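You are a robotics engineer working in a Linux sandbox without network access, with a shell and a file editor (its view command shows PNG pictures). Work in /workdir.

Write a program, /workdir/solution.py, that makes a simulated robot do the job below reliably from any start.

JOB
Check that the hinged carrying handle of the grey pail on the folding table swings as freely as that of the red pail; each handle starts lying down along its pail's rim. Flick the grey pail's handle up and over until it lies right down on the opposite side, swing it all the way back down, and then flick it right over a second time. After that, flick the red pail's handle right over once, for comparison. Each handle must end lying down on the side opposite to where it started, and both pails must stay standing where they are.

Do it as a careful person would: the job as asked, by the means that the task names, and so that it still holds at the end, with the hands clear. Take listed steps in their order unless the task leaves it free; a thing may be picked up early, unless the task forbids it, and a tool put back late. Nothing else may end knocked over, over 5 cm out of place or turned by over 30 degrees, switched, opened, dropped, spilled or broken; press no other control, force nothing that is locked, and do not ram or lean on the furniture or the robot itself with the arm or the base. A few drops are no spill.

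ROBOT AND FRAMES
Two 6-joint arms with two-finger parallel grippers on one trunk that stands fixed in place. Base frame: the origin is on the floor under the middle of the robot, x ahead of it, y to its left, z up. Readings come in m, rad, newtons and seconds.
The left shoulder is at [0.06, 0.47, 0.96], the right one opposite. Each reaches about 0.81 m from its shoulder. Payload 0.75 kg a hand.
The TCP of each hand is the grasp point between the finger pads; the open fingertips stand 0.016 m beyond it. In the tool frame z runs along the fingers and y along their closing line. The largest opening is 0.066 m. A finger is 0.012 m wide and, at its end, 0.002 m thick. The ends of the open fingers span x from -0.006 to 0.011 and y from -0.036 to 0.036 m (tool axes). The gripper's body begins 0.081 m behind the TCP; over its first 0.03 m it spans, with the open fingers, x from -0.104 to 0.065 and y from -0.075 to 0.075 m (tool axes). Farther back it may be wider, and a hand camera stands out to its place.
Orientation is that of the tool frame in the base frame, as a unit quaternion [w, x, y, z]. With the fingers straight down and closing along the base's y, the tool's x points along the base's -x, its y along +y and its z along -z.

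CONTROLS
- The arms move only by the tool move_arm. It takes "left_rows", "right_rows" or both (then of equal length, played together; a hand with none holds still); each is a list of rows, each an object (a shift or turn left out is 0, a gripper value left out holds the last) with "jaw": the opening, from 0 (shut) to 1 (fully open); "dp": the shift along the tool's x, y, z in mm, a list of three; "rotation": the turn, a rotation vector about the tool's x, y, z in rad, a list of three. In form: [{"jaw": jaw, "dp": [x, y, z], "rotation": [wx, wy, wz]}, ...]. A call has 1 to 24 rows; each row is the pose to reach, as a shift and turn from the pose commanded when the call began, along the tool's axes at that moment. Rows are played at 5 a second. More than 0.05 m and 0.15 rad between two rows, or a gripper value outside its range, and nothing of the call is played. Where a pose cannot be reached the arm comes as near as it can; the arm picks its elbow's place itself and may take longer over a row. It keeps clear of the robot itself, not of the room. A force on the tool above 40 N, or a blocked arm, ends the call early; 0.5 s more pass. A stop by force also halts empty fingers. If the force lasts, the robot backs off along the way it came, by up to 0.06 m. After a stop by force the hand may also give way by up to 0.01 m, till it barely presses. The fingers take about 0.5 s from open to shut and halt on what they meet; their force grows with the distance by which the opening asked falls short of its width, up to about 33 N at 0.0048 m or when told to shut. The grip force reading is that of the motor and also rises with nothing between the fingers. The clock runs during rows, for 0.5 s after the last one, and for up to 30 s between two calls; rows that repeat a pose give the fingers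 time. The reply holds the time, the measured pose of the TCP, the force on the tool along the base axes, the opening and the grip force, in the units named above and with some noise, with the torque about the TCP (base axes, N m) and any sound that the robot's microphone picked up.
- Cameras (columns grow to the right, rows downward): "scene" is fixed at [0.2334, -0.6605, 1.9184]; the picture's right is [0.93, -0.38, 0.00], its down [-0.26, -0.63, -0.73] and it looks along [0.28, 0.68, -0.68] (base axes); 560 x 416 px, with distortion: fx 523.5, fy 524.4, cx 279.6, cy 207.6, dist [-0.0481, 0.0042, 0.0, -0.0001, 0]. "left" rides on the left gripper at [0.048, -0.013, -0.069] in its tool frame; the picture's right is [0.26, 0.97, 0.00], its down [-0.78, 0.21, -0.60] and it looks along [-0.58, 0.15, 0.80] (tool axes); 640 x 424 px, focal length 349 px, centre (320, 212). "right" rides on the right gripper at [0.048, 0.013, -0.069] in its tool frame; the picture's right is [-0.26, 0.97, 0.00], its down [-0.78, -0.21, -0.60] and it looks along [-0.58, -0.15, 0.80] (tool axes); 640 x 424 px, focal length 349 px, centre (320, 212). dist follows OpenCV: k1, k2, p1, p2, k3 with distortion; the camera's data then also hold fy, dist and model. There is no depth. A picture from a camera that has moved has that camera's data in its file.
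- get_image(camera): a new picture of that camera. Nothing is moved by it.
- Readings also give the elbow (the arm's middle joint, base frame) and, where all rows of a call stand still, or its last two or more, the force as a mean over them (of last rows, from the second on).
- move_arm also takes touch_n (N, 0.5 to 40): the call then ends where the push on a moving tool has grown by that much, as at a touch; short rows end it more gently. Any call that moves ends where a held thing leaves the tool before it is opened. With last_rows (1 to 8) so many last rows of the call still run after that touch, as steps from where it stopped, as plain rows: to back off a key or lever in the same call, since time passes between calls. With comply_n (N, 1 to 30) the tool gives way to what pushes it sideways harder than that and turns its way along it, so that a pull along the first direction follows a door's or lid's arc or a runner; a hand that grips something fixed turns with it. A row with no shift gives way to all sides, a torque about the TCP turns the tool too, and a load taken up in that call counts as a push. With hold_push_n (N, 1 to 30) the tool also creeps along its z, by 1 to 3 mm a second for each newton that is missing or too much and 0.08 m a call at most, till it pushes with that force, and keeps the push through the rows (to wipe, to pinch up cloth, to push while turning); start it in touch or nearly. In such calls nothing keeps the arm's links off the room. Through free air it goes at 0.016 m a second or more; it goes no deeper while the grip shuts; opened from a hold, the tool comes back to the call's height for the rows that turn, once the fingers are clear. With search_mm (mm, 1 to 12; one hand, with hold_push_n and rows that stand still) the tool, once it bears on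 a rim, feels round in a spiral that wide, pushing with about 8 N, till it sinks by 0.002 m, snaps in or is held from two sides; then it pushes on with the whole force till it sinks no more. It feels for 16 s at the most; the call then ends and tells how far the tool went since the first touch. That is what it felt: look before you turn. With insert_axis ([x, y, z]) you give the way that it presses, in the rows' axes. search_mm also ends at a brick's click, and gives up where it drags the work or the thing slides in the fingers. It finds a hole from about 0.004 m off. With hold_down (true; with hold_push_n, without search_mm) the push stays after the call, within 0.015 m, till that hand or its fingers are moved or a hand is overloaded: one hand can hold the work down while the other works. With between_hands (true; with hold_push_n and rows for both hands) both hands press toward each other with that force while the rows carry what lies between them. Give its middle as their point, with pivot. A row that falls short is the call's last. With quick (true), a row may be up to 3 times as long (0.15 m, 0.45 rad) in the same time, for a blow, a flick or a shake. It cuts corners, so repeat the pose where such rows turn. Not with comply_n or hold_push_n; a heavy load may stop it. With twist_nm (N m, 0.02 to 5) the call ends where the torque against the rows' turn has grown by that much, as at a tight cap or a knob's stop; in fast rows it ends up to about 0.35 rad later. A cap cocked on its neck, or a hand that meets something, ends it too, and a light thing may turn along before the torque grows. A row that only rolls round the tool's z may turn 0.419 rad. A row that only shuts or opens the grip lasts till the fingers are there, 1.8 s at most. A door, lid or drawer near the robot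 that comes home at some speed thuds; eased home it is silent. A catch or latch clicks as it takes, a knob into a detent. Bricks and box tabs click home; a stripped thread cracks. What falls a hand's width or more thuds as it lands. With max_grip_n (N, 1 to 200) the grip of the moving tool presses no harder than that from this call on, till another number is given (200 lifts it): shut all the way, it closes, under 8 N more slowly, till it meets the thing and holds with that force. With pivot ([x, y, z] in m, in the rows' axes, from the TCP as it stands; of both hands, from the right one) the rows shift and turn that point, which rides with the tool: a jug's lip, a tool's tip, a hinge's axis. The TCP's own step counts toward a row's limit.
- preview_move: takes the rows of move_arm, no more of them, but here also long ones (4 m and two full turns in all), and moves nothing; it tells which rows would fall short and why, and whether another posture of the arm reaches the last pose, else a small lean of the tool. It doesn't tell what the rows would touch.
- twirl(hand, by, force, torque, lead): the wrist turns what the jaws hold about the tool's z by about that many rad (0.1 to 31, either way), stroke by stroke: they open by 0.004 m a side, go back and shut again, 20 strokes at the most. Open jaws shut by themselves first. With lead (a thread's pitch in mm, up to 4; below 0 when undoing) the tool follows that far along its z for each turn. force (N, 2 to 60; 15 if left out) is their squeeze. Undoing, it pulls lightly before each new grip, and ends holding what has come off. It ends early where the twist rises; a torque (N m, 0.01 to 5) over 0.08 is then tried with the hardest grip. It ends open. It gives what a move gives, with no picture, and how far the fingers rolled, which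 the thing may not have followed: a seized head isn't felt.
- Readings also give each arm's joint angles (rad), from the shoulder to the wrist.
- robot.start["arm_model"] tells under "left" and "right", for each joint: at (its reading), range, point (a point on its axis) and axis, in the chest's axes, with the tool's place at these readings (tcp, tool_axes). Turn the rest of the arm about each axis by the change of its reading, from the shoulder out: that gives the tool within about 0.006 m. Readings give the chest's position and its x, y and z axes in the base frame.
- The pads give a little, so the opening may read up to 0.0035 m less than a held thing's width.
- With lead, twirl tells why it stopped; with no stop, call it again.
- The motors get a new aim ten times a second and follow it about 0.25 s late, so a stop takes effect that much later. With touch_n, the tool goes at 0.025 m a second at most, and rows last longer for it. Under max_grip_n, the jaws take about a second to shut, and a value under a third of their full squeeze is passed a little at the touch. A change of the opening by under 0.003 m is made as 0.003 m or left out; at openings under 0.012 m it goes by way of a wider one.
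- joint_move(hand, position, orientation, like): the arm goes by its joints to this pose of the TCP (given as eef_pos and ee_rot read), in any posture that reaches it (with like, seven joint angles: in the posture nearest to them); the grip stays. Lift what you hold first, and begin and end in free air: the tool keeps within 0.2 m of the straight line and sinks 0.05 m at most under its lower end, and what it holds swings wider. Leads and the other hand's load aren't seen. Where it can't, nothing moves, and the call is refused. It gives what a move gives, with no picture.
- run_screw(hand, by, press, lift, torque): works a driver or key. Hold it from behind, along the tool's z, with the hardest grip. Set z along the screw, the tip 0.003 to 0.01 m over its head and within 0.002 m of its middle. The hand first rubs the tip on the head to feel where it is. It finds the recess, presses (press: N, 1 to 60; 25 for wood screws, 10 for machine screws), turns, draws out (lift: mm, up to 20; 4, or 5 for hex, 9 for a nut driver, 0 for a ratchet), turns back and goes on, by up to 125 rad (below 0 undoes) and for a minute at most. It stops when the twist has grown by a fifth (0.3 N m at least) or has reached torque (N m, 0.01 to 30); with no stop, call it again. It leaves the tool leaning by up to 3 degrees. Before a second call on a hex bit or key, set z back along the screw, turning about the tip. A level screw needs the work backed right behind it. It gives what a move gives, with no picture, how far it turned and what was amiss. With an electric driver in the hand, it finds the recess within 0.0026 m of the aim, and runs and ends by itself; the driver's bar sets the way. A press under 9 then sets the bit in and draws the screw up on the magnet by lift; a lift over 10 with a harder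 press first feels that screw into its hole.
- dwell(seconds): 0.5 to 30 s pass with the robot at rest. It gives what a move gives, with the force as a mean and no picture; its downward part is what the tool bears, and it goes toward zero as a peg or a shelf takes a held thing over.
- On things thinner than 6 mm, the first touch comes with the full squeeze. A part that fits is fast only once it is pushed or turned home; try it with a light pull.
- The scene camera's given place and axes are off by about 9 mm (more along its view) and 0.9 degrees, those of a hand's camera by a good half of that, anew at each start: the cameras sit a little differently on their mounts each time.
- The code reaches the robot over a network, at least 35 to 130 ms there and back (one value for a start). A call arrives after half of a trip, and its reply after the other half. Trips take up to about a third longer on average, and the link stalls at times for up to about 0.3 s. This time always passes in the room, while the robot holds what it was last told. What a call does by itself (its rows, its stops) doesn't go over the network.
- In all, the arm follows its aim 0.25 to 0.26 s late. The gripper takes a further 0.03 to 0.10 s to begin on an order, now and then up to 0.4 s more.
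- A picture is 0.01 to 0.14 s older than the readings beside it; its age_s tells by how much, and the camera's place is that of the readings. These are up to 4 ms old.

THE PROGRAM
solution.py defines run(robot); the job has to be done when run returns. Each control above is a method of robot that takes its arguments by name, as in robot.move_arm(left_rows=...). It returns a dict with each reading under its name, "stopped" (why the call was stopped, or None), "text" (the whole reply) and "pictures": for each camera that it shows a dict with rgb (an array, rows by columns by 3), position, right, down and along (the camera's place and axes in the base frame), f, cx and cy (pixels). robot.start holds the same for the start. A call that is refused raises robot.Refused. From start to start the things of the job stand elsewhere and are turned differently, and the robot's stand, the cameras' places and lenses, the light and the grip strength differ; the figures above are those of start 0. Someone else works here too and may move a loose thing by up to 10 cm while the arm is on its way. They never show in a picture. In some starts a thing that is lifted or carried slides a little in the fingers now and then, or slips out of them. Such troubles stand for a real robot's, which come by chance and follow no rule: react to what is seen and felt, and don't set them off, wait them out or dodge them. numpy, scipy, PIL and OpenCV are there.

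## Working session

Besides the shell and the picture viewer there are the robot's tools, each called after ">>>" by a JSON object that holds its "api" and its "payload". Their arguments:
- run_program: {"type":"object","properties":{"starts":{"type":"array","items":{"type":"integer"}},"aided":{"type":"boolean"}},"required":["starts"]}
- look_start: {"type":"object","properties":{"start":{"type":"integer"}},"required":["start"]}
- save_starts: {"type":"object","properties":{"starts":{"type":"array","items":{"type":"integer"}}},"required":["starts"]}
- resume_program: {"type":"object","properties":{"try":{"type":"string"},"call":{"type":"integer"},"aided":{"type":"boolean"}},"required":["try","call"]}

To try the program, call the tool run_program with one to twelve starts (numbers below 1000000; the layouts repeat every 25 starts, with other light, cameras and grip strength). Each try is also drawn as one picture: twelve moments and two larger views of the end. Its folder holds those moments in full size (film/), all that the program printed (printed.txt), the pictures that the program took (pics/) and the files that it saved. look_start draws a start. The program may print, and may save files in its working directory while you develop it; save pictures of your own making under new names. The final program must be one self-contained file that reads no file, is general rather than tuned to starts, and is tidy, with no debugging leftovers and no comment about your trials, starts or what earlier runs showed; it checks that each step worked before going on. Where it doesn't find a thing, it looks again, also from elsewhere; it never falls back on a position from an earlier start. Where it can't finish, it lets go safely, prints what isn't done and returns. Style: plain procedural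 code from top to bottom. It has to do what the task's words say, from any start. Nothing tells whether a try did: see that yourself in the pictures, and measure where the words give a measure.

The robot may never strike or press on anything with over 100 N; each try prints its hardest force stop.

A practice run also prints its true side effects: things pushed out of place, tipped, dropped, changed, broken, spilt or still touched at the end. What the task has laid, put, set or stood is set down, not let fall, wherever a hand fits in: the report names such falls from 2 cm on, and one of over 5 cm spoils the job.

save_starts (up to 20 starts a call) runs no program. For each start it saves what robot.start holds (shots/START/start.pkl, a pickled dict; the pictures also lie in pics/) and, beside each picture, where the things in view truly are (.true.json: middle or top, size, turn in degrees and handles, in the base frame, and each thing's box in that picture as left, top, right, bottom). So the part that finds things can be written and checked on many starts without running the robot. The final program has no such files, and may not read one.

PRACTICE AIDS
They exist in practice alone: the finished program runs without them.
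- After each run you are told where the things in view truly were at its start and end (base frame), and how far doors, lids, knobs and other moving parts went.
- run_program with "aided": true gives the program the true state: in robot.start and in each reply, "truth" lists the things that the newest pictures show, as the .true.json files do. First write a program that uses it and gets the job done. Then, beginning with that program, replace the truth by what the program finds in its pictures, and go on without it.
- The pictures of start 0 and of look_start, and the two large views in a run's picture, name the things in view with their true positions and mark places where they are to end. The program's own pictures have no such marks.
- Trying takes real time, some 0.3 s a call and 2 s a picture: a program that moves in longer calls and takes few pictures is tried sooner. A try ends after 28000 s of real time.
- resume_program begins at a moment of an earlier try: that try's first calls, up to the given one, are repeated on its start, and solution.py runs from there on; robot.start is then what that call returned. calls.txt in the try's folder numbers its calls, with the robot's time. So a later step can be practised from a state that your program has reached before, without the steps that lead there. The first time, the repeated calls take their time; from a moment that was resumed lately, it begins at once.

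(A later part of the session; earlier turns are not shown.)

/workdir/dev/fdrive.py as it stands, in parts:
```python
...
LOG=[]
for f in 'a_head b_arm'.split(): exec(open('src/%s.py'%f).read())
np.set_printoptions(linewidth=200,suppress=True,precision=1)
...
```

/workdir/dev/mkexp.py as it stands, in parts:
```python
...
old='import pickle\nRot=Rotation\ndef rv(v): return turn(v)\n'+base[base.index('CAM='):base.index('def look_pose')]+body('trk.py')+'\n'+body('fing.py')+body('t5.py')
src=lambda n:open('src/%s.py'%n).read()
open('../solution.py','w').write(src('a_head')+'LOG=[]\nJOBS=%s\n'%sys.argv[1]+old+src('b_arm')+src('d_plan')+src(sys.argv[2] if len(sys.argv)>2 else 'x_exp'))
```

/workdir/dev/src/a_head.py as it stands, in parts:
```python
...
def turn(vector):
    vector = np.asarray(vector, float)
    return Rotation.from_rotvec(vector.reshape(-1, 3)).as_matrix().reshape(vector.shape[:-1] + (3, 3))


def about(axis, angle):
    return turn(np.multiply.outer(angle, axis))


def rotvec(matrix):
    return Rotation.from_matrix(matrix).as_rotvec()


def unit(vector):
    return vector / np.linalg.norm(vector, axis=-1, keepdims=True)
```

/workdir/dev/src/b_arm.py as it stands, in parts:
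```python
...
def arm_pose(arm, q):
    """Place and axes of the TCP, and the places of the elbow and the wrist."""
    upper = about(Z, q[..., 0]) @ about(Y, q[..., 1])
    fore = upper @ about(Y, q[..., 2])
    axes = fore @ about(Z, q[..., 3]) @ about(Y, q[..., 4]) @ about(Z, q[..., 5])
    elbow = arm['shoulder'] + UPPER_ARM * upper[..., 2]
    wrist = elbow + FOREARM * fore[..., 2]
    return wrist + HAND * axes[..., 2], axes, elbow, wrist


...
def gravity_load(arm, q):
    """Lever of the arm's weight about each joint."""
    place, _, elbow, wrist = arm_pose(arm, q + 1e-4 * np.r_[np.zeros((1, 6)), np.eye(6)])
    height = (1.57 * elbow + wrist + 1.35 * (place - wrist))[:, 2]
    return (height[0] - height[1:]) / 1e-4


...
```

>>> {"api": "run_program", "payload": {"starts": [0,1,29,7,34], "aided": true}}

```text
start 0: the program ran to its end; ended at 190 s after 76 calls; force stops 0; side effects: none; picture: runs/016_start0/film.png
truly, at the start (base frame, m): well pail handle middle [0.577, 0.174, 1.094], turned to 93.0 degrees (shut 93.0, open -93.0); flush pail handle middle [0.666, -0.26, 1.094], turned to 93.0 degrees (shut 93.0, open -93.0); flush pail middle [0.55, -0.26, 1.0], turned 90.0 degrees; soap bar drawer middle [0.485, -0.362, 0.776], slid to 0.0 (shut 0.0, open 0.27)
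truly, at the end (base frame, m): well pail handle middle [0.577, 0.174, 1.094], turned to 93.0 degrees (shut 93.0, open -93.0); flush pail handle middle [0.666, -0.26, 1.094], turned to 93.0 degrees (shut 93.0, open -93.0); flush pail middle [0.55, -0.26, 1.0], turned 90.0 degrees; soap bar drawer middle [0.485, -0.362, 0.776], slid to 0.0 (shut 0.0, open 0.27)
truly, parts that move: well pail handle turns from 93 (shut) to -93 (open) degrees: 93 at the start, 93 to 93 on the way, 93 at the end; flush pail handle turns from 93 (shut) to -93 (open) degrees: 93 at the start, 93 to 93 on the way, 93 at the end; soap bar drawer slides from 0 (shut) to 270 (open) mm: 0 at the start, 0 to 0 on the way, 0 at the end
0.6 -0.1] [0.1 0.1 1. ] err [-0.6 -1.3  0.9]
grey view now 93.0 [0.515, 0.077, 1.1] yaw147 s0.59  d [ 0.5  1.  -0.8] [0.3 0.4 1.2] err [ 2.7  1.  -2.3]
grey view now 93.0 [0.515, 0.077, 1.1] yaw147 s0.53  d [ 0.7 -1.1 -1.9] [ 1.7  0.3 -0.9] err [ 0.1 -0.4  0.8]
grey view now 93.0 [0.515, 0.077, 1.1] yaw147 s0.52  d [-2.8 -0.2 -0.6] [1.4 0.2 0.9] err [1.3 0.4 0.7]
grey view now 93.0 [0.515, 0.077, 1.1] yaw147 s0.59  d [-2.5 -3.8 -2.3] [ 1.7  0.2 -0.1] err [ 2.  -0.9  0.6]
grey view now 93.0 [0.515, 0.077, 1.1] yaw147 s0.58  d [-0.8  0.7 -0.3] [1.3 0.9 0.7] err [ 0.6  1.6 -1.4]
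grey view now 93.0 [0.515, 0.077, 1.1] yaw147 s0.61  d [-1.3 -1.9 -2.6] [1.5 0.5 0. ] err [-1.7 -2.3  0.6]
grey view now 93.0 [0.515, 0.077, 1.1] yaw147 s0.52  d [-1.1  0.6 -0. ] [ 1.2 -0.2  0.4] err [-3.8  1.8  0.4]
grey view now 93.0 [0.515, 0.077, 1.1] yaw147 s0.58  d [-0.9  1.2  0.2] [0.5 0.3 1.1] err [-0.2 -0.5 -1.6]
grey view now 93.0 [0.515, 0.077, 1.1] yaw147 s0.59  d [-4.5  3.9 -2.1] [-1.7  1.   0.2] err [-1.2 -1.9 -0.9]
red view now 93.0 [0.55, -0.26, 1.1] yaw90 s0.59  d [-4.8  0.1 -1.1] [ 1.2 -1.2 -2. ] err [-0.6 -0.2 -0.7]
red view now 93.0 [0.55, -0.26, 1.1] yaw90 s0.72  d [1.5 2.3 7.3] [ 1.8 -0.6 -0.7] err [-3.3 -0.7  5.5]
red view now 93.0 [0.55, -0.26, 1.1] yaw90 s0.60  d [ 1.3 -8.   0.3] [ 2.5  0.  -1. ] err [ 0.8 -2.2 -0. ]
red view now 93.0 [0.55, -0.26, 1.1] yaw90 s0.58  d [ 0.4 -3.4 -7.5] [ 0.7  2.  -1.1] err [ 0.8 -0.1 -1.3]
red view now 93.0 [0.55, -0.26, 1.1] yaw90 s0.53  d [-0.7 -7.  -3.8] [ 0.1  3.3 -1.3] err [1.8 0.7 0.4]
red view now 93.0 [0.55, -0.26, 1.1] yaw90 s0.57  d [-0.7 -3.8 -2.9] [ 0.2  3.1 -2.1] err [-1.  -1.5 -2.1]
red view now 93.0 [0.55, -0.26, 1.1] yaw90 s0.62  d [ 3.8 -6.9 -1.5] [-0.9  2.3 -1.1] err [ 1.2 -0.9  1. ]
red view now 93.0 [0.55, -0.26, 1.1] yaw90 s0.63  d [ 1.8 -3.2 -0.6] [ 0.9  3.4 -0.2] err [-2.  -1.3 -0.5]
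red view now 93.0 [0.55, -0.26, 1.1] yaw90 s0.65  d [-6.7 -5.4 -0.3] [ 3.   1.  -0.9] err [-1.5 -1.3  1.9]
red view now 93.0 [0.55, -0.26, 1.1] yaw90 s0.63  d [-2.8 -5.4 -4.4] [ 2.3  2.  -1.9] err [ 3.5  3.9 -4.7]
red view now 93.0 [0.55, -0.26, 1.1] yaw90 s0.67  d [ 0.1 -4.3 -2.6] [ 2.3  2.9 -1.7] err [0.3 0.9 0.2]
red view now 93.0 [0.55, -0.26, 1.1] yaw90 s0.59  d [-1.8 -2.8 -6.7] [2.5 3.3 0.3] err [0.4 2.6 1.7]
red view now 93.0 [0.55, -0.26, 1.1] yaw90 s0.61  d [-6.1 -4.3 -0.3] [ 3.   0.1 -2.2] err [-0.9  1.5  3.3]
red view now 93.0 [0.55, -0.26, 1.1] yaw90 s0.63  d [-5.   5.5  1.1] [ 3.7 -1.8  1.1] err [-2.6  1.1  0. ]

start 1: the program ran to its end; ended at 149 s after 66 calls; force stops 0; side effects: none; picture: runs/016_start1/film.png
truly, at the start (base frame, m): well pail handle middle [0.626, 0.164, 1.094], turned to 93.0 degrees (shut 93.0, open -93.0); flush pail handle middle [0.664, -0.125, 1.094], turned to 93.0 degrees (shut 93.0, open -93.0); well pail middle [0.512, 0.146, 1.0], turned 99.0 degrees; flush pail middle [0.55, -0.143, 1.0], turned 99.0 degrees
truly, at the end (base frame, m): well pail handle middle [0.626, 0.164, 1.094], turned to 93.0 degrees (shut 93.0, open -93.0); flush pail handle middle [0.664, -0.125, 1.094], turned to 93.0 degrees (shut 93.0, open -93.0); well pail middle [0.512, 0.146, 1.0], turned 99.0 degrees; flush pail middle [0.55, -0.143, 1.0], turned 99.0 degrees
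truly, parts that move: well pail handle turns from 93 (shut) to -93 (open) degrees: 93 at the start, 93 to 93 on the way, 93 at the end; flush pail handle turns from 93 (shut) to -93 (open) degrees: 93 at the start, 93 to 93 on the way, 93 at the end; moth block drawer slides from 0 (shut) to 270 (open) mm: 0 at the start, 0 to 0 on the way, 0 at the end; soap bar drawer slides from 0 (shut) to 270 (open) mm: 0 at the start, 0 to 0 on the way, 0 at the end
w now 93.0 [0.512, 0.146, 1.1] yaw99 s0.64  d [ 0.   2.9 -1. ] [-2.1 -1.6  0.2] err [ 1.5  1.9 -0.1]
grey view now 93.0 [0.512, 0.146, 1.1] yaw99 s0.65  d [7.1 7.  1.2] [-1.8 -0.9 -1.9] err [ 0.1 -0.6 -0.6]
grey view now 93.0 [0.512, 0.146, 1.1] yaw99 s0.63  d [-1.6  7.2  0.1] [-0.9 -0.9 -1.2] err [ 0.6 -0.8  1.1]
grey view now 93.0 [0.512, 0.146, 1.1] yaw99 s0.58  d [-1.6  6.  -1. ] [-0.1 -0.4 -1.6] err [ 2.2  0.4 -0. ]
grey view now 93.0 [0.512, 0.146, 1.1] yaw99 s0.63  d [2.7 6.8 0.3] [-1.4 -1.5 -1. ] err [-0.4  2.5 -2.9]
grey view now 93.0 [0.512, 0.146, 1.1] yaw99 s0.61  d [-0.2  4.4 -0.4] [-1.2 -1.5 -1.1] err [-0.6  0.1  2.3]
grey view now 93.0 [0.512, 0.146, 1.1] yaw99 s0.59  d [ 0.2  1.7 -1.6] [-0.6 -1.1 -1.6] err [-1.  -0.1 -1.1]
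grey view now 93.0 [0.512, 0.146, 1.1] yaw99 s0.60  d [ 3.2  1.1 -2.8] [-0.9  0.8 -1.4] err [ 1.2 -0.5  0.6]
grey view now 93.0 [0.512, 0.146, 1.1] yaw99 s0.49  d [ 1.  -0.2 -0. ] [-1.2  0.8 -0.7] err [-0.3 -0.8  0.3]
red view now 93.0 [0.55, -0.143, 1.1] yaw99 s0.64  d [ -3.2 -10.3   4.9] [ 2.8 -3.3 -2.2] err [-0.8 -0.1  0.3]
red view now 93.0 [0.55, -0.143, 1.1] yaw99 s0.72  d [ -0.1 -19.8   6.7] [ 2.6 -3.1 -0.8] err [ 0.8 -0.7 -0.8]
red view now 93.0 [0.55, -0.143, 1.1] yaw99 s0.51  d [  6.9 -10.9  11.1] [ 0.4 -2.2 -1.3] err [0.1 0.  1.2]
red view now 93.0 [0.55, -0.143, 1.1] yaw99 s0.68  d [ -7.2 -15.3   7.8] [ 2.5 -3.2 -1.2] err [-0.8  0.1 -0.8]
red view now 93.0 [0.55, -0.143, 1.1] yaw99 s0.68  d [ -5.8 -10.3   5.7] [ 2.2 -2.2  1. ] err [-1.1 -1.2  1.3]
red view now 93.0 [0.55, -0.143, 1.1] yaw99 s0.63  d [ -4.1 -11.8   5.4] [ 3.4 -2.1  1.4] err [-0.1  2.2  1.4]
red view now 93.0 [0.55, -0.143, 1.1] yaw99 s0.66  d [ -3.  -12.8   2.3] [ 3.6 -3.5 -1.5] err [ 0.7  0.  -1.3]
red view now 93.0 [0.55, -0.143, 1.1] yaw99 s0.69  d [-3.5 -7.8  2.2] [ 2.3 -4.1 -1.3] err [ 1.1 -0.2 -0.3]
red view now 93.0 [0.55, -0.143, 1.1] yaw99 s0.58  d [-0.7 -6.6  1.2] [ 2.6 -3.6 -1.8] err [-1.5  0.9  1.1]
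red view now 93.0 [0.55, -0.143, 1.1] yaw99 s0.60  d [  1.5 -10.5   4.9] [ 1.8 -3.6 -1.3] err [ 1.  -0.3 -0.7]
red view now 93.0 [0.55, -0.143, 1.1] yaw99 s0.70  d [-3.1 -7.6  3.5] [ 1.9 -3.2  0.6] err [-0.7 -2.6  0.7]
red view now 93.0 [0.55, -0.143, 1.1] yaw99 s0.69  d [-2.2 -7.9  2.3] [ 2.2 -2.1  0.2] err [-1.8  0.3 -0.5]
red view now 93.0 [0.55, -0.143, 1.1] yaw99 s0.67  d [ -0.5 -10.6  -2.1] [1.3 0.3 0.5] err [-1.6  2.3  0.6]
red view now 93.0 [0.55, -0.143, 1.1] yaw99 s0.61  d [-5.3 -0.9 -7.8] [ 0.3  2.2 -3.9] err [ 0.4 -0.7 -3.5]

start 29: the program ran to its end; ended at 185 s after 70 calls; force stops 0; side effects: none; picture: runs/016_start29/film.png
truly, at the start (base frame, m): well pail handle middle [0.577, 0.321, 1.094], turned to 93.0 degrees (shut 93.0, open -93.0); flush pail handle middle [0.605, -0.206, 1.094], turned to 93.0 degrees (shut 93.0, open -93.0); well pail middle [0.562, 0.206, 1.0], turned 172.0 degrees
truly, at the end (base frame, m): well pail handle middle [0.577, 0.321, 1.094], turned to 93.0 degrees (shut 93.0, open -93.0); flush pail handle middle [0.605, -0.206, 1.094], turned to 93.0 degrees (shut 93.0, open -93.0); well pail middle [0.562, 0.206, 1.0], turned 172.0 degrees
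truly, parts that move: well pail handle turns from 93 (shut) to -93 (open) degrees: 93 at the start, 93 to 93 on the way, 93 at the end; flush pail handle turns from 93 (shut) to -93 (open) degrees: 93 at the start, 93 to 93 on the way, 93 at the end; soap bar drawer slides from 0 (shut) to 270 (open) mm: 0 at the start, 0 to 0 on the way, 0 at the end
ew now 93.0 [0.562, 0.206, 1.1] yaw173 s0.44  d [-9.6  5.2 -1.9] [-2.3 -5.9  0.4] err [-2.  -0.3 -0.6]
grey view now 93.0 [0.562, 0.206, 1.1] yaw173 s0.39  d [-5.   5.   5.3] [-4.4 -3.5 -0.8] err [ 0.6 -1.7 -2.5]
grey view now 93.0 [0.562, 0.206, 1.1] yaw173 s0.44  d [-6.2  4.2 -3.2] [-4.5 -4.1 -1.6] err [0.5 0.1 0.9]
grey view now 93.0 [0.562, 0.206, 1.1] yaw173 s0.49  d [-7.8  3.8  3.9] [-3.4 -5.7 -1. ] err [0.3 0.2 0.8]
grey view now 93.0 [0.562, 0.206, 1.1] yaw173 s0.47  d [-5.8  3.7  2.5] [-1.4 -6.   0.8] err [-1.8  0.3  1.5]
grey view now 93.0 [0.562, 0.206, 1.1] yaw173 s0.17  d [ -7.9  -7.5 -13.5] [-1.  -3.3 -0. ] err [0.  0.9 0.1]
grey view now 93.0 [0.562, 0.206, 1.1] yaw173 s0.52  d [-1.8  2.8 -2.2] [ 1.  -6.4 -0.6] err [-0.3 -0.4 -1.2]
grey view now 93.0 [0.562, 0.206, 1.1] yaw173 s0.44  d [-16.9  12.1   7.4] [-3.6 -3.8 -1.6] err [-1.5 -4.2  0.3]
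grey view now 93.0 [0.562, 0.206, 1.1] yaw173 s0.27  d [-4.9 -6.7  1.2] [-3.2  0.5 -3. ] err [-3.1 -2.4 -2.9]
red view now 93.0 [0.532, -0.116, 1.1] yaw39 s0.62  d [-4.4 -3.8 -6.3] [-0.1 -2.7  0. ] err [-1.  -0.1  0. ]
red view now 93.0 [0.532, -0.116, 1.1] yaw39 s0.64  d [-1.  -3.4 -2.5] [ 1.5 -2.6  0.4] err [-1.1  0.2  0.4]
red view now 93.0 [0.532, -0.116, 1.1] yaw39 s0.65  d [-7.4 -5.2  2.7] [ 0.8 -1.8 -0.9] err [ 1.6  1.  -2.5]
red view now 93.0 [0.532, -0.116, 1.1] yaw39 s0.67  d [-6.  -6.1  4.5] [ 1.7 -1.6 -0.7] err [-0.7  0.5 -0.2]
red view now 93.0 [0.532, -0.116, 1.1] yaw39 s0.63  d [-0.5 -5.6 -0.1] [ 0.2 -1.6 -0.7] err [ 1.5 -3.9  0.3]
red view now 93.0 [0.532, -0.116, 1.1] yaw39 s0.62  d [-3.1  0.2 -3. ] [-0.2 -1.4 -0.5] err [-0.5 -0.9  3.2]
red view now 93.0 [0.532, -0.116, 1.1] yaw39 s0.66  d [-2.9 -5.  -5. ] [-1.4 -1.  -0.7] err [-1.1 -0.2  2. ]
red view now 93.0 [0.532, -0.116, 1.1] yaw39 s0.66  d [-7.  -1.4 -5.1] [-1.2 -1.8  0.5] err [ 0.1  0.8 -1.1]
red view now 93.0 [0.532, -0.116, 1.1] yaw39 s0.62  d [-2.2 -1.6 -5.3] [-1.7 -1.1  0.5] err [ 0.6 -2.1  0.4]
red view now 93.0 [0.532, -0.116, 1.1] yaw39 s0.59  d [-5.5  0.2 -6.1] [-1.8 -1.2  0.7] err [-0.6  0.7  1.4]
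red view now 93.0 [0.532, -0.116, 1.1] yaw39 s0.64  d [-4.2 -2.6 -7.9] [-1.1 -1.5 -0.9] err [ 0.3 -1.3 -1.1]
red view now 93.0 [0.532, -0.116, 1.1] yaw39 s0.62  d [-3. -5.  5.] [ 2.2 -1.4  0.9] err [-2.2  3.6  0.6]
red view now 93.0 [0.532, -0.116, 1.1] yaw39 s0.61  d [-6.1 -4.5  6.1] [ 1.8 -1.5  2.1] err [-0.5  0.6  0.3]
red view now 93.0 [0.532, -0.116, 1.1] yaw39 s0.56  d [ 1.7 -3.8  3.1] [ 1.8 -0.6  0. ] err [0.6 0.  1.8]

start 7: the program ran to its end; ended at 198 s after 75 calls; force stops 0; side effects: none; picture: runs/016_start7/film.png
truly, at the start (base frame, m): well pail handle middle [0.651, 0.252, 1.094], turned to 93.0 degrees (shut 93.0, open -93.0); flush pail handle middle [0.575, -0.032, 1.094], turned to 93.0 degrees (shut 93.0, open -93.0); well pail middle [0.552, 0.192, 1.0], turned 121.0 degrees; flush pail middle [0.545, -0.144, 1.0], turned 165.0 degrees
truly, at the end (base frame, m): well pail handle middle [0.651, 0.252, 1.094], turned to 93.0 degrees (shut 93.0, open -93.0); flush pail handle middle [0.575, -0.032, 1.094], turned to 93.0 degrees (shut 93.0, open -93.0); well pail middle [0.552, 0.192, 1.0], turned 121.0 degrees; flush pail middle [0.545, -0.144, 1.0], turned 165.0 degrees
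truly, parts that move: well pail handle turns from 93 (shut) to -93 (open) degrees: 93 at the start, 93 to 93 on the way, 93 at the end; flush pail handle turns from 93 (shut) to -93 (open) degrees: 93 at the start, 93 to 93 on the way, 93 at the end; moth block drawer slides from 0 (shut) to 270 (open) mm: 0 at the start, 0 to 0 on the way, 0 at the end; soap bar drawer slides from 0 (shut) to 270 (open) mm: 0 at the start, 0 to 0 on the way, 0 at the end
3]
grey view now 93.0 [0.552, 0.192, 1.1] yaw121 s0.61  d [-4.2 -5.3 -4.9] [ 1.8  1.5 -0.8] err [ 0.6  0.9 -0.5]
grey view now 93.0 [0.552, 0.192, 1.1] yaw121 s0.47  d [-8.8 -3.4 -3. ] [2.  0.7 0. ] err [-0.6 -0.8  1. ]
grey view now 93.0 [0.552, 0.192, 1.1] yaw121 s0.57  d [-3.4 -2.2 -4.1] [ 1.4  1.2 -1.2] err [-0.1  0.2 -0.4]
grey view now 93.0 [0.552, 0.192, 1.1] yaw121 s0.55  d [ 3.9 -0.  -3.3] [1.2 0.8 0.3] err [0.5 0.4 0.4]
grey view now 93.0 [0.552, 0.192, 1.1] yaw121 s0.52  d [-2.1 -0.1 -4.2] [2.  1.1 0.7] err [-0.9 -0.   0.6]
grey view now 93.0 [0.552, 0.192, 1.1] yaw121 s0.64  d [ 0.2 -0.6  0.8] [-0.2  0.2  0.7] err [-1.2 -1.3  1.3]
grey view now 93.0 [0.552, 0.192, 1.1] yaw121 s0.56  d [-2.2  2.5  1.2] [-2.  -0.7 -1. ] err [ 0.9 -0.8 -4.4]
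grey view now 93.0 [0.552, 0.192, 1.1] yaw121 s0.51  d [-1.5  2.8  2.7] [-2.6 -0.7 -1. ] err [ 0.9 -0.  -0.5]
grey view now 93.0 [0.552, 0.192, 1.1] yaw121 s0.62  d [-1.4  4.6  1.6] [-2.8 -0.   0.2] err [-1.4 -2.4 -1.1]
red view now 93.0 [0.545, -0.144, 1.1] yaw165 s0.65  d [5.1 5.8 1.7] [ 1.3 -0.9 -0.3] err [-1.3  0.7  0.7]
red view now 93.0 [0.545, -0.144, 1.1] yaw165 s0.63  d [-0.   1.5 -0.3] [1.2 0.1 1. ] err [ 0.3 -0.8 -2.1]
red view now 93.0 [0.545, -0.144, 1.1] yaw165 s0.70  d [-5.4  1.3 -0.9] [ 1.5 -0.1  0.7] err [-0.6 -0.6  1. ]
red view now 93.0 [0.545, -0.144, 1.1] yaw165 s0.67  d [-7.1  1.4 -2.6] [0.5 0.2 1.5] err [ 1.6 -1.7  0.1]
red view now 93.0 [0.545, -0.144, 1.1] yaw165 s0.63  d [-7.7  3.6 -2.2] [ 0.2 -0.2  1. ] err [ 0.6  1.2 -1.3]
red view now 93.0 [0.545, -0.144, 1.1] yaw165 s0.68  d [-3.5 -0.3 -0.8] [0.3 0.6 2.3] err [-1.4 -0.4  1. ]
red view now 93.0 [0.545, -0.144, 1.1] yaw165 s0.65  d [-4.4 -1.6 -3.3] [1.2 0.4 1.6] err [-2.1 -0.3  2. ]
red view now 93.0 [0.545, -0.144, 1.1] yaw165 s0.67  d [-2.4  1.3 -4.4] [ 1.1 -1.1  0.9] err [ 0.3  0.5 -0.9]
red view now 93.0 [0.545, -0.144, 1.1] yaw165 s0.65  d [-5.4 -4.4 -2.9] [ 1.6  0.1 -0.9] err [-2.7  0.3  1.8]
red view now 93.0 [0.545, -0.144, 1.1] yaw165 s0.75  d [-3.7 -5.8 -0.6] [ 0.6 -1.1 -2.3] err [ 0.6  1.4 -1.4]
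red view now 93.0 [0.545, -0.144, 1.1] yaw165 s0.64  d [-6.7 -5.7 -3.2] [ 1.  -1.4 -2.2] err [-0.9 -1.6 -0.1]
red view now 93.0 [0.545, -0.144, 1.1] yaw165 s0.68  d [-5.3 -7.2 -5.1] [ 2.5 -1.  -0.3] err [ 1.4 -1.2 -0.3]
red view now 93.0 [0.545, -0.144, 1.1] yaw165 s0.60  d [ 4.2 -2.3  4.5] [ 1.4 -0.4  0.9] err [ 1.  -1.7  1.5]
red view now 93.0 [0.545, -0.144, 1.1] yaw165 s0.58  d [-1.5  1.5 -1.2] [1.4 0.2 0.8] err [0.4 0.  1.1]

start 34: the program ran to its end; ended at 192 s after 72 calls; force stops 0; side effects: none; picture: runs/016_start34/film.png
truly, at the start (base frame, m): well pail handle middle [0.649, 0.102, 1.094], turned to 93.0 degrees (shut 93.0, open -93.0); flush pail handle middle [0.632, -0.166, 1.094], turned to 93.0 degrees (shut 93.0, open -93.0); flush pail middle [0.517, -0.18, 1.0], turned 97.0 degrees; well pail middle [0.535, 0.124, 1.0], turned 79.0 degrees
truly, at the end (base frame, m): well pail handle middle [0.649, 0.102, 1.094], turned to 93.0 degrees (shut 93.0, open -93.0); flush pail handle middle [0.632, -0.166, 1.094], turned to 93.0 degrees (shut 93.0, open -93.0); flush pail middle [0.517, -0.18, 1.0], turned 97.0 degrees; well pail middle [0.535, 0.124, 1.0], turned 79.0 degrees
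truly, parts that move: well pail handle turns from 93 (shut) to -93 (open) degrees: 93 at the start, 93 to 93 on the way, 93 at the end; flush pail handle turns from 93 (shut) to -93 (open) degrees: 93 at the start, 93 to 93 on the way, 93 at the end; soap bar drawer slides from 0 (shut) to 270 (open) mm: 0 at the start, 0 to 0 on the way, 0 at the end
-4.2  1.7 -0.3] err [0.2 1.7 3. ]
grey view now 93.0 [0.535, 0.124, 1.1] yaw79 s0.55  d [ 0.3 10.4  1.2] [-3.9  2.   0.7] err [ 2.2  2.7 -0.1]
grey view now 93.0 [0.535, 0.124, 1.1] yaw79 s0.60  d [-1.7  7.8  3.5] [-1.9  2.4  0.3] err [1.7 0.6 1.9]
grey view now 93.0 [0.535, 0.124, 1.1] yaw79 s0.60  d [-2.   6.7  3.2] [-1.4  2.3  0.9] err [ 0.1 -0.2  0.1]
grey view now 93.0 [0.535, 0.124, 1.1] yaw79 s0.59  d [-2.1  2.6  3.6] [-1.7  1.   3. ] err [-0.5 -0.4 -0.2]
grey view now 93.0 [0.535, 0.124, 1.1] yaw79 s0.56  d [-0.4  5.5 -0.1] [-2.8  1.3  2.1] err [ 0.2 -0.4 -0.4]
grey view now 93.0 [0.535, 0.124, 1.1] yaw79 s0.54  d [ 2.8  5.3 -0.5] [-2.5  1.8  1.4] err [0.6 2.2 0.8]
grey view now 93.0 [0.535, 0.124, 1.1] yaw79 s0.58  d [-5.1 -4.8 -0.3] [-2.9  1.3  2.6] err [-3.5  0.3 -0.8]
grey view now 93.0 [0.535, 0.124, 1.1] yaw79 s0.62  d [-5.1  7.8  1.9] [-4.7  0.2  0.5] err [-0.9  2.4  2.3]
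grey view now 93.0 [0.535, 0.124, 1.1] yaw79 s0.60  d [-2.  10.2  1.4] [-5.2  0.9 -0.5] err [-0.3 -1.3 -0.1]
red view now 93.0 [0.517, -0.18, 1.1] yaw97 s0.55  d [-6.1 -6.6 -2.7] [ 0.4  0.5 -1.8] err [-3.   1.7 -0. ]
red view now 93.0 [0.517, -0.18, 1.1] yaw97 s0.60  d [-5.  -1.1 -2.4] [ 0.  -1.5 -1.5] err [ 4.2 -3.7 -3.8]
red view now 93.0 [0.517, -0.18, 1.1] yaw97 s0.42  d [-3.8  1.4  3.7] [-0.4  2.2 -0.5] err [ 1.9 -5.8  4.1]
red view now 93.0 [0.517, -0.18, 1.1] yaw97 s0.58  d [-0.9 -1.8 -5.1] [ 1.4  2.4 -0.6] err [ 1.1 -1.3  0.3]
red view now 93.0 [0.517, -0.18, 1.1] yaw97 s0.33  d [ 2.8  2.1 -1. ] [ 0.5 -0.2  1.6] err [-0.4 -1.2 -0.6]
red view now 93.0 [0.517, -0.18, 1.1] yaw97 s0.48  d [-1.3  1.1 -3.7] [ 1.8  2.2 -1.5] err [ 0.8  0.1 -0.9]
red view now 93.0 [0.517, -0.18, 1.1] yaw97 s0.58  d [-3.9 -0.3 -2.4] [1.1 1.9 0.3] err [-0.4  0.5  0.4]
red view now 93.0 [0.517, -0.18, 1.1] yaw97 s0.59  d [ 0.2 -7.3 -1.2] [0.9 1.8 2. ] err [ 1.1 -1.8  0.2]
red view now 93.0 [0.517, -0.18, 1.1] yaw97 s0.55  d [ 0.1 -2.7 -2.4] [1.8 1.2 1.6] err [-0.4  1.  -0.4]
red view now 93.0 [0.517, -0.18, 1.1] yaw97 s0.57  d [ 1.1 -4.1 -4. ] [1.6 2.1 1. ] err [-0.6 -0.   1.8]
red view now 93.0 [0.517, -0.18, 1.1] yaw97 s0.54  d [ 2.  -2.4 -6.8] [2.4 2.  0.6] err [-1.7 -0.6  1.9]
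red view now 93.0 [0.517, -0.18, 1.1] yaw97 s0.55  d [ 0.8 -4.8 -2.9] [0.7 2.2 1.2] err [ 1.7  1.2 -0.5]
red view now 93.0 [0.517, -0.18, 1.1] yaw97 s0.52  d [ 1.3 -5.2 -4.2] [-0.   2.1  1.5] err [1.4 0.4 1.6]
red view now 93.0 [0.517, -0.18, 1.1] yaw97 s0.59  d [-0.1  1.  -3. ] [ 0.2  1.7 -0.1] err [-1.9  1.  -4. ]
```

```bash
cd /workdir/dev; cat > fkin.py <<'E'
import pickle,glob,sys
from scipy.optimize import least_squares
LOG=[]
for f in 'a_head b_arm'.split(): exec(open('src/%s.py'%f).read())
np.set_printoptions(linewidth=200,suppress=True,precision=1)
NM={'grey':'well pail handle','red':'flush pail handle'}
sets=[]
for f in sorted(glob.glob('../runs/016_*/log.pkl')):
    log=pickle.load(open(f,'rb'));st=[l for l in log if l['kind']=='start'][0]
    for h in ('left','right'):
        V=[]
        for i,l in enumerate(log):
            if l['kind']=='pic' and l['hand']==h and l['fit'][2]>0.4: V.append(dict(l,jw=log[i-1]['way']))
        t=V[0]['truth'][NM[V[0]['name']]];a=unit(np.array(t['axis'],float));arm={'shoulder':np.array([0.06,0.47*(1 if h=='left' else -1),0.96])}
        sets.append(dict(tag=f[8:19]+h[0],arm=arm,q=np.array([l['q'] for l in V]),w=np.array([l['jw'] for l in V]),e=np.array([l['fit'][0] for l in V]),C=np.array([l['fit'][1] for l in V]),c=np.array(t['pivot']),F=np.c_[np.cross(a,Z),a,Z],mount=st['mount'][h],ld=np.array([gravity_load(arm,l['q']) for l in V])))
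def resid(s,x,g):
    q=s['q']+x[:6]+s['ld']*g[:6]+s['w']*g[6:12];p,R=arm_pose(s['arm'],q)[:2];em,Cm=s['mount']
    p=p+R@x[10:13];R=R@turn(x[13:16])
    eye=p+R@em;C=R@Cm;F=C@s['C'].swapaxes(1,2);c=eye-np.einsum('nij,nj->ni',F,s['e'])
    return np.c_[np.einsum('nji,nj->ni',C,c-s['c']-x[6:9]),rotvec(F@(about(Z,x[9])@s['F']).T)]
Wt=1/np.array([0.001,0.001,0.002,0.006,0.006,0.008])
for name,sg,sx in (('offsets',1e-6,[0.0007]*3+[0.005]+[1e-6]*6),('+sag,backlash',1,[0.0007]*3+[0.005]+[1e-6]*6),('+free pail',1,[0.01]*3+[0.02]+[1e-6]*6),('+tool',1,[0.01]*3+[0.02]+[0.002]*3+[0.006]*3)):
    sx=np.r_[[0.04]*6,sx];n=len(sets)
    fun=lambda v:np.concatenate([np.r_[(resid(s,v[12+16*i:28+16*i],v[:12])*Wt).ravel(),v[12+16*i:28+16*i]/sx] for i,s in enumerate(sets)]+[v[:12]/sg])
    v=least_squares(fun,np.zeros(12+16*n),loss='soft_l1',f_scale=2,x_scale=0.01,max_nfev=15).x
    r=np.concatenate([resid(s,v[12+16*i:28+16*i],v[:12]) for i,s in enumerate(sets)])
    print(name,'rms',1.48*np.median(np.abs(r),0)*1e3,r.std(0)*1e3,'mean',r.mean(0)*1e3,'g',v[:12]*1e3)
    if name!='offsets': print('   sd of params',v[12:].reshape(n,16).std(0)*1e3,'mean',v[12:].reshape(n,16).mean(0)*1e3)
print(v[12:].reshape(n,16)*1e3)
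E
python fkin.py
```

```text
offsets rms [0.7 1.1 1.9 5.9 4.9 8.4] [0.8 1.  1.8 6.6 5.1 9.8] mean [ 0.   0.5  0.8 -0.9  2.5 -0.4] g [ 0.  0. -0. -0. -0.  0.  0.  0. -0. -0.  0.  0.]
+sag,backlash rms [0.7 1.  2.  5.5 4.5 8.1] [0.8 1.  1.7 6.5 5.  9.7] mean [ 0.   0.5  0.8 -0.8  2.6 -0.4] g [ 0.   4.7 -6.2 -2.9 -3.   0.   0.5 -0.2  0.3  0.1  0.4  0.4]
   sd of params [16.2  1.5  3.2 36.9 21.1 37.4  2.2  0.9  0.9  5.   0.   0.   0.   0.   0.   0. ] mean [-4.2 -2.7 -0.7  8.8 -0.9  2.8  1.1  0.2  1.3 -2.   0.   0.   0.  -0.   0.   0. ]
+free pail rms [0.6 0.9 1.5 4.6 4.3 8.5] [0.8 0.8 1.5 6.3 5.2 9.7] mean [ 0.   0.5  0.6 -0.8  0.5  0.1] g [  0.    3.5  -5.8 -12.6  -8.7   0.    0.4  -0.3   0.2  -0.    0.2   0.4]
   sd of params [14.   2.6  5.8 36.7 21.2 37.7  3.6  2.5  1.5  3.4  0.   0.   0.   0.   0.   0. ] mean [-2.2 -1.6 -3.7  8.7 -0.8  2.8  1.4  1.2  3.  -1.   0.   0.   0.  -0.   0.   0. ]
+tool rms [0.4 0.4 1.  5.1 3.7 7.7] [0.6 0.7 1.4 5.9 4.8 9.3] mean [ 0.  -0.   0.  -1.   0.5  0. ] g [ 0.   2.6 -4.5 -7.5 -6.5  0.   0.3 -0.2  0.1  0.   0.1  0.3]
   sd of params [13.6  2.6  5.5 36.4 21.  35.5  3.4  2.3  1.6  3.1  0.9  0.5  0.9  2.6  2.6  1.4] mean [-2.3 -0.7 -3.6  8.7 -0.5  2.3  1.2  0.9  2.6 -0.7  0.8  0.1 -0.6 -0.   1.5  0.3]
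[[ -7.2  -0.6  -0.4   9.9 -16.  -24.3   2.6  -1.2   1.3   0.2   0.5   0.1  -0.4  -0.7  -0.1  -0.5]
 [ 11.3  -2.4  -2.2  -8.7 -23.5  61.6   3.7   2.9   3.2  -5.8   1.9  -0.8  -1.9  -2.5   2.3   3.8]
 [ 12.6  -4.4   4.6 -19.4  31.    9.9  -4.8  -0.3   1.2   3.4  -0.6   0.5   0.6  -0.8   2.7   0.2]
 [-17.4   1.4  -3.5  60.1   2.1 -27.9   1.2   4.    0.6  -0.7   0.9   0.6  -1.5   1.5   4.5  -0.6]
 [-29.2   2.6 -11.6  82.6 -26.9  35.5   6.2   3.2   5.3  -5.8  -0.9  -0.6  -0.   -4.6   6.1   0.7]
 [ 16.7   2.  -12.3 -35.8 -21.    2.3   5.9   2.6   4.3  -1.3   1.8   0.3  -0.3   0.2  -2.2   0.1]
 [  4.5  -1.9  -6.  -29.6  -8.8 -58.9   1.8  -4.    3.1   3.8   0.9   0.9   0.    1.7   1.4  -1.6]
 [  0.9   2.4   1.8  -5.6  17.5  35.6  -1.4  -0.1   0.1  -1.4   1.5   0.2  -2.4   4.3   2.5   0.7]
 [ -8.9  -5.1   1.6  28.    9.6 -31.4  -1.6   1.    3.3   2.1   0.8   0.4  -0.5   3.1  -2.2  -0.7]
 [ -5.8  -0.5  -8.    5.8  31.5  21.   -1.5   0.4   3.7  -1.4   1.1  -0.    0.1  -2.4   0.2   0.5]]
```

```bash
cd /workdir; ls; ls dev dev/src runs; wc -l dev/src/* dev/*.py; cat dev/src/a_head.py dev/src/b_arm.py
```

```text
dev
pics
runs
shots
solution.py
start0
tool_list.py
dev:
ba.py
base.py
e1.py
e2.py
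e2b.py
e3.py
e4.py
fdrive.py
fing.py
fkin.py
mkexp.py
mock.py
mont.py
show.py
src
t0.py
t1.py
t2.py
t3.py
t4.py
t5.py
tdrive.py
tplan.py
trk.py
views.pkl

dev/src:
a_head.py
b_arm.py
d_plan.py
x_drive.py
x_exp.py
x_views.py

runs:
003_start0
004_start0
005_start0
006_start0
007_start0
008_start0
009_start0
010_start0
011_start0
014_start0
015_start0
015_start1
015_start3
016_start0
016_start1
016_start29
016_start34
016_start7
   32 dev/src/a_head.py
  106 dev/src/b_arm.py
   86 dev/src/d_plan.py
   17 dev/src/x_drive.py
   76 dev/src/x_exp.py
   68 dev/src/x_views.py
   39 dev/ba.py
   99 dev/base.py
   23 dev/e1.py
   20 dev/e2.py
   12 dev/e2b.py
   14 dev/e3.py
   22 dev/e4.py
   29 dev/fdrive.py
   81 dev/fing.py
   29 dev/fkin.py
    8 dev/mkexp.py
   22 dev/mock.py
   10 dev/mont.py
    9 dev/show.py
   11 dev/t0.py
    5 dev/t1.py
   20 dev/t2.py
   26 dev/t3.py
   22 dev/t4.py
   30 dev/t5.py
   12 dev/tdrive.py
   20 dev/tplan.py
  154 dev/trk.py
 1102 total
"""Swing the carrying handles of the grey and the red pail over with one fingertip.

A hand camera finds a pail by fitting a model of its edges. One finger of the open hand slips
under the wire of the handle, lifts it past the lip and leads it over the top, from where the
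handle falls onto the other side. Every swing is checked in a new picture.
"""
import itertools

import cv2
import numpy as np
from scipy.ndimage import gaussian_filter1d, maximum_filter1d
from scipy.spatial.transform import Rotation

X, Y, Z = np.eye(3)


def turn(vector):
    vector = np.asarray(vector, float)
    return Rotation.from_rotvec(vector.reshape(-1, 3)).as_matrix().reshape(vector.shape[:-1] + (3, 3))


def about(axis, angle):
    return turn(np.multiply.outer(angle, axis))


def rotvec(matrix):
    return Rotation.from_matrix(matrix).as_rotvec()


def unit(vector):
    return vector / np.linalg.norm(vector, axis=-1, keepdims=True)


# ---------------------------------------------------------------- the arms
# Joints: base turn, upper arm from the vertical, elbow bend, forearm roll, wrist bend, hand roll.

UPPER_ARM, FOREARM, HAND = 0.3059, 0.3, 0.2
JOINT_LOW = np.array([-2.2, -1.5, 0.25, -2.95, 0.3, -2.95])
JOINT_HIGH = np.array([2.2, 1.38, 2.75, 2.95, 2.12, 2.95])


def arm_pose(arm, q):
    """Place and axes of the TCP, and the places of the elbow and the wrist."""
    upper = about(Z, q[..., 0]) @ about(Y, q[..., 1])
    fore = upper @ about(Y, q[..., 2])
    axes = fore @ about(Z, q[..., 3]) @ about(Y, q[..., 4]) @ about(Z, q[..., 5])
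    elbow = arm['shoulder'] + UPPER_ARM * upper[..., 2]
    wrist = elbow + FOREARM * fore[..., 2]
    return wrist + HAND * axes[..., 2], axes, elbow, wrist


def arm_joints(arm, place, axes):
    """Joint angles for a pose of the TCP; the elbow is straight where it is out of reach."""
    w = place - HAND * axes[..., 2] - arm['shoulder']
    bend = np.arccos(np.clip(((w ** 2).sum(-1) - UPPER_ARM ** 2 - FOREARM ** 2) / (2 * UPPER_ARM * FOREARM), -1, 1))
    base = np.arctan2(w[..., 1], w[..., 0])
    upper = (np.arctan2(np.hypot(w[..., 0], w[..., 1]), w[..., 2])
             - np.arctan2(FOREARM * np.sin(bend), UPPER_ARM + FOREARM * np.cos(bend)))
    m = np.swapaxes(about(Z, base) @ about(Y, upper + bend), -1, -2) @ axes
    return np.stack([base, upper, bend, np.arctan2(m[..., 1, 2], m[..., 0, 2]),
                     np.arccos(np.clip(m[..., 2, 2], -1, 1)), np.arctan2(m[..., 2, 1], -m[..., 2, 0])], -1)


def joint_room(q):
    return np.minimum(q - JOINT_LOW, JOINT_HIGH - q).min(-1)


def read_pose(reply, hand):
    w, x, y, z = reply[hand + '_ee_rot']
    return np.array(reply[hand + '_eef_pos'], float), Rotation.from_quat([x, y, z, w]).as_matrix()


def new_arm(robot, hand):
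    side = 1 if hand == 'left' else -1
    arm = {'hand': hand, 'side': side,
           'shoulder': np.array(robot.start['chest position']) + [0.06, 0.47 * side, 0]}
    arm['q'] = arm['home'] = arm['aim'] = arm_joints(arm, *read_pose(robot.start, hand))
    arm['way'] = np.zeros(6)
    arm['offset'] = np.zeros(6)
    return arm


def gravity_load(arm, q):
    """Lever of the arm's weight about each joint."""
    place, _, elbow, wrist = arm_pose(arm, q + 1e-4 * np.r_[np.zeros((1, 6)), np.eye(6)])
    height = (1.57 * elbow + wrist + 1.35 * (place - wrist))[:, 2]
    return (height[0] - height[1:]) / 1e-4


def hold_back(arm, q):
    """How far each joint sags off its aim, and how far friction makes it trail."""
    load = gravity_load(arm, q)
    return (load * [0, 0.023, 0, 0.025, 0.01, 0],
            np.abs(load) * [0, 0.012, 0, 0, 0, 0] + [0.0027, 0.01, 0.0065, 0.0025, 0.0036, 0.0025])


def play(robot, arm, aims):
    """Send joint aims as rows of tool poses. Returns False if the arm was stopped."""
    rows, last = [], arm['aim']
    for aim in aims:
        change = np.abs(aim - last)
        count = max(1, int(np.ceil(max(change.sum() / 0.14, change @ [0.8, 0.8, 0.5, 0.2, 0.2, 0] / 0.048))))
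        rows += list(np.linspace(last, aim, count + 1)[1:])
        last = aim
    for first in range(0, len(rows), 24):
        part = np.array(rows[first:first + 24])
        place0, axes0 = arm_pose(arm, arm['aim'])[:2]
        places, axes = arm_pose(arm, part)[:2]
        reply = robot.move_arm(**{arm['hand'] + '_rows': [
            {'jaw': 1.0, 'dp': (1000 * (p - place0) @ axes0).tolist(), 'rotation': rotvec(axes0.T @ a).tolist()}
            for p, a in zip(places, axes)]})
        arm['aim'] = part[-1]
        arm['q'] = arm_joints(arm, *read_pose(reply, arm['hand']))
        LOG.append(dict(kind='move', hand=arm['hand'], aim=arm['aim'], q=arm['q'], way=arm['way'], rows=part, reply={k: v for k, v in reply.items() if k != 'pictures'}))  #DEV
        if reply['stopped'] or np.abs(arm['q'] - arm['aim']).max() > 0.12:
            print('STOP', reply['stopped'], (arm['q'] - arm['aim']).round(3), reply['text'][-500:])  #DEV
            arm['aim'], arm['way'] = arm['q'] - arm['offset'] - hold_back(arm, arm['q'])[0], np.zeros(6)
            return False
    return True


def follow(robot, arm, path):
    """Lead the joints along a path, with each aim set ahead by what friction and sag hold back."""
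    aims, last = [], arm['q']
    for q in path:
        sag, friction = hold_back(arm, q)
        moves = np.abs(q - last) > 0.002
        way = np.where(moves, np.sign(q - last), arm['way'])
        if not aims and (way != arm['way']).any():
            aims.append(arm['aim'] + (way - arm['way']) * friction)
        aims.append(q - arm['offset'] - sag + way * friction)
        last, arm['way'] = np.where(moves, q, last), way
    if not play(robot, arm, aims + aims[-1:]):
        return False
    arm['offset'] += 0.7 * np.clip(arm['q'] - path[-1], -0.04, 0.04)
    LOG[-1].update(want=path[-1], offset=arm['offset'].copy(), err=arm_pose(arm, arm['q'])[0] - arm_pose(arm, path[-1])[0])  #DEV
    return True
```

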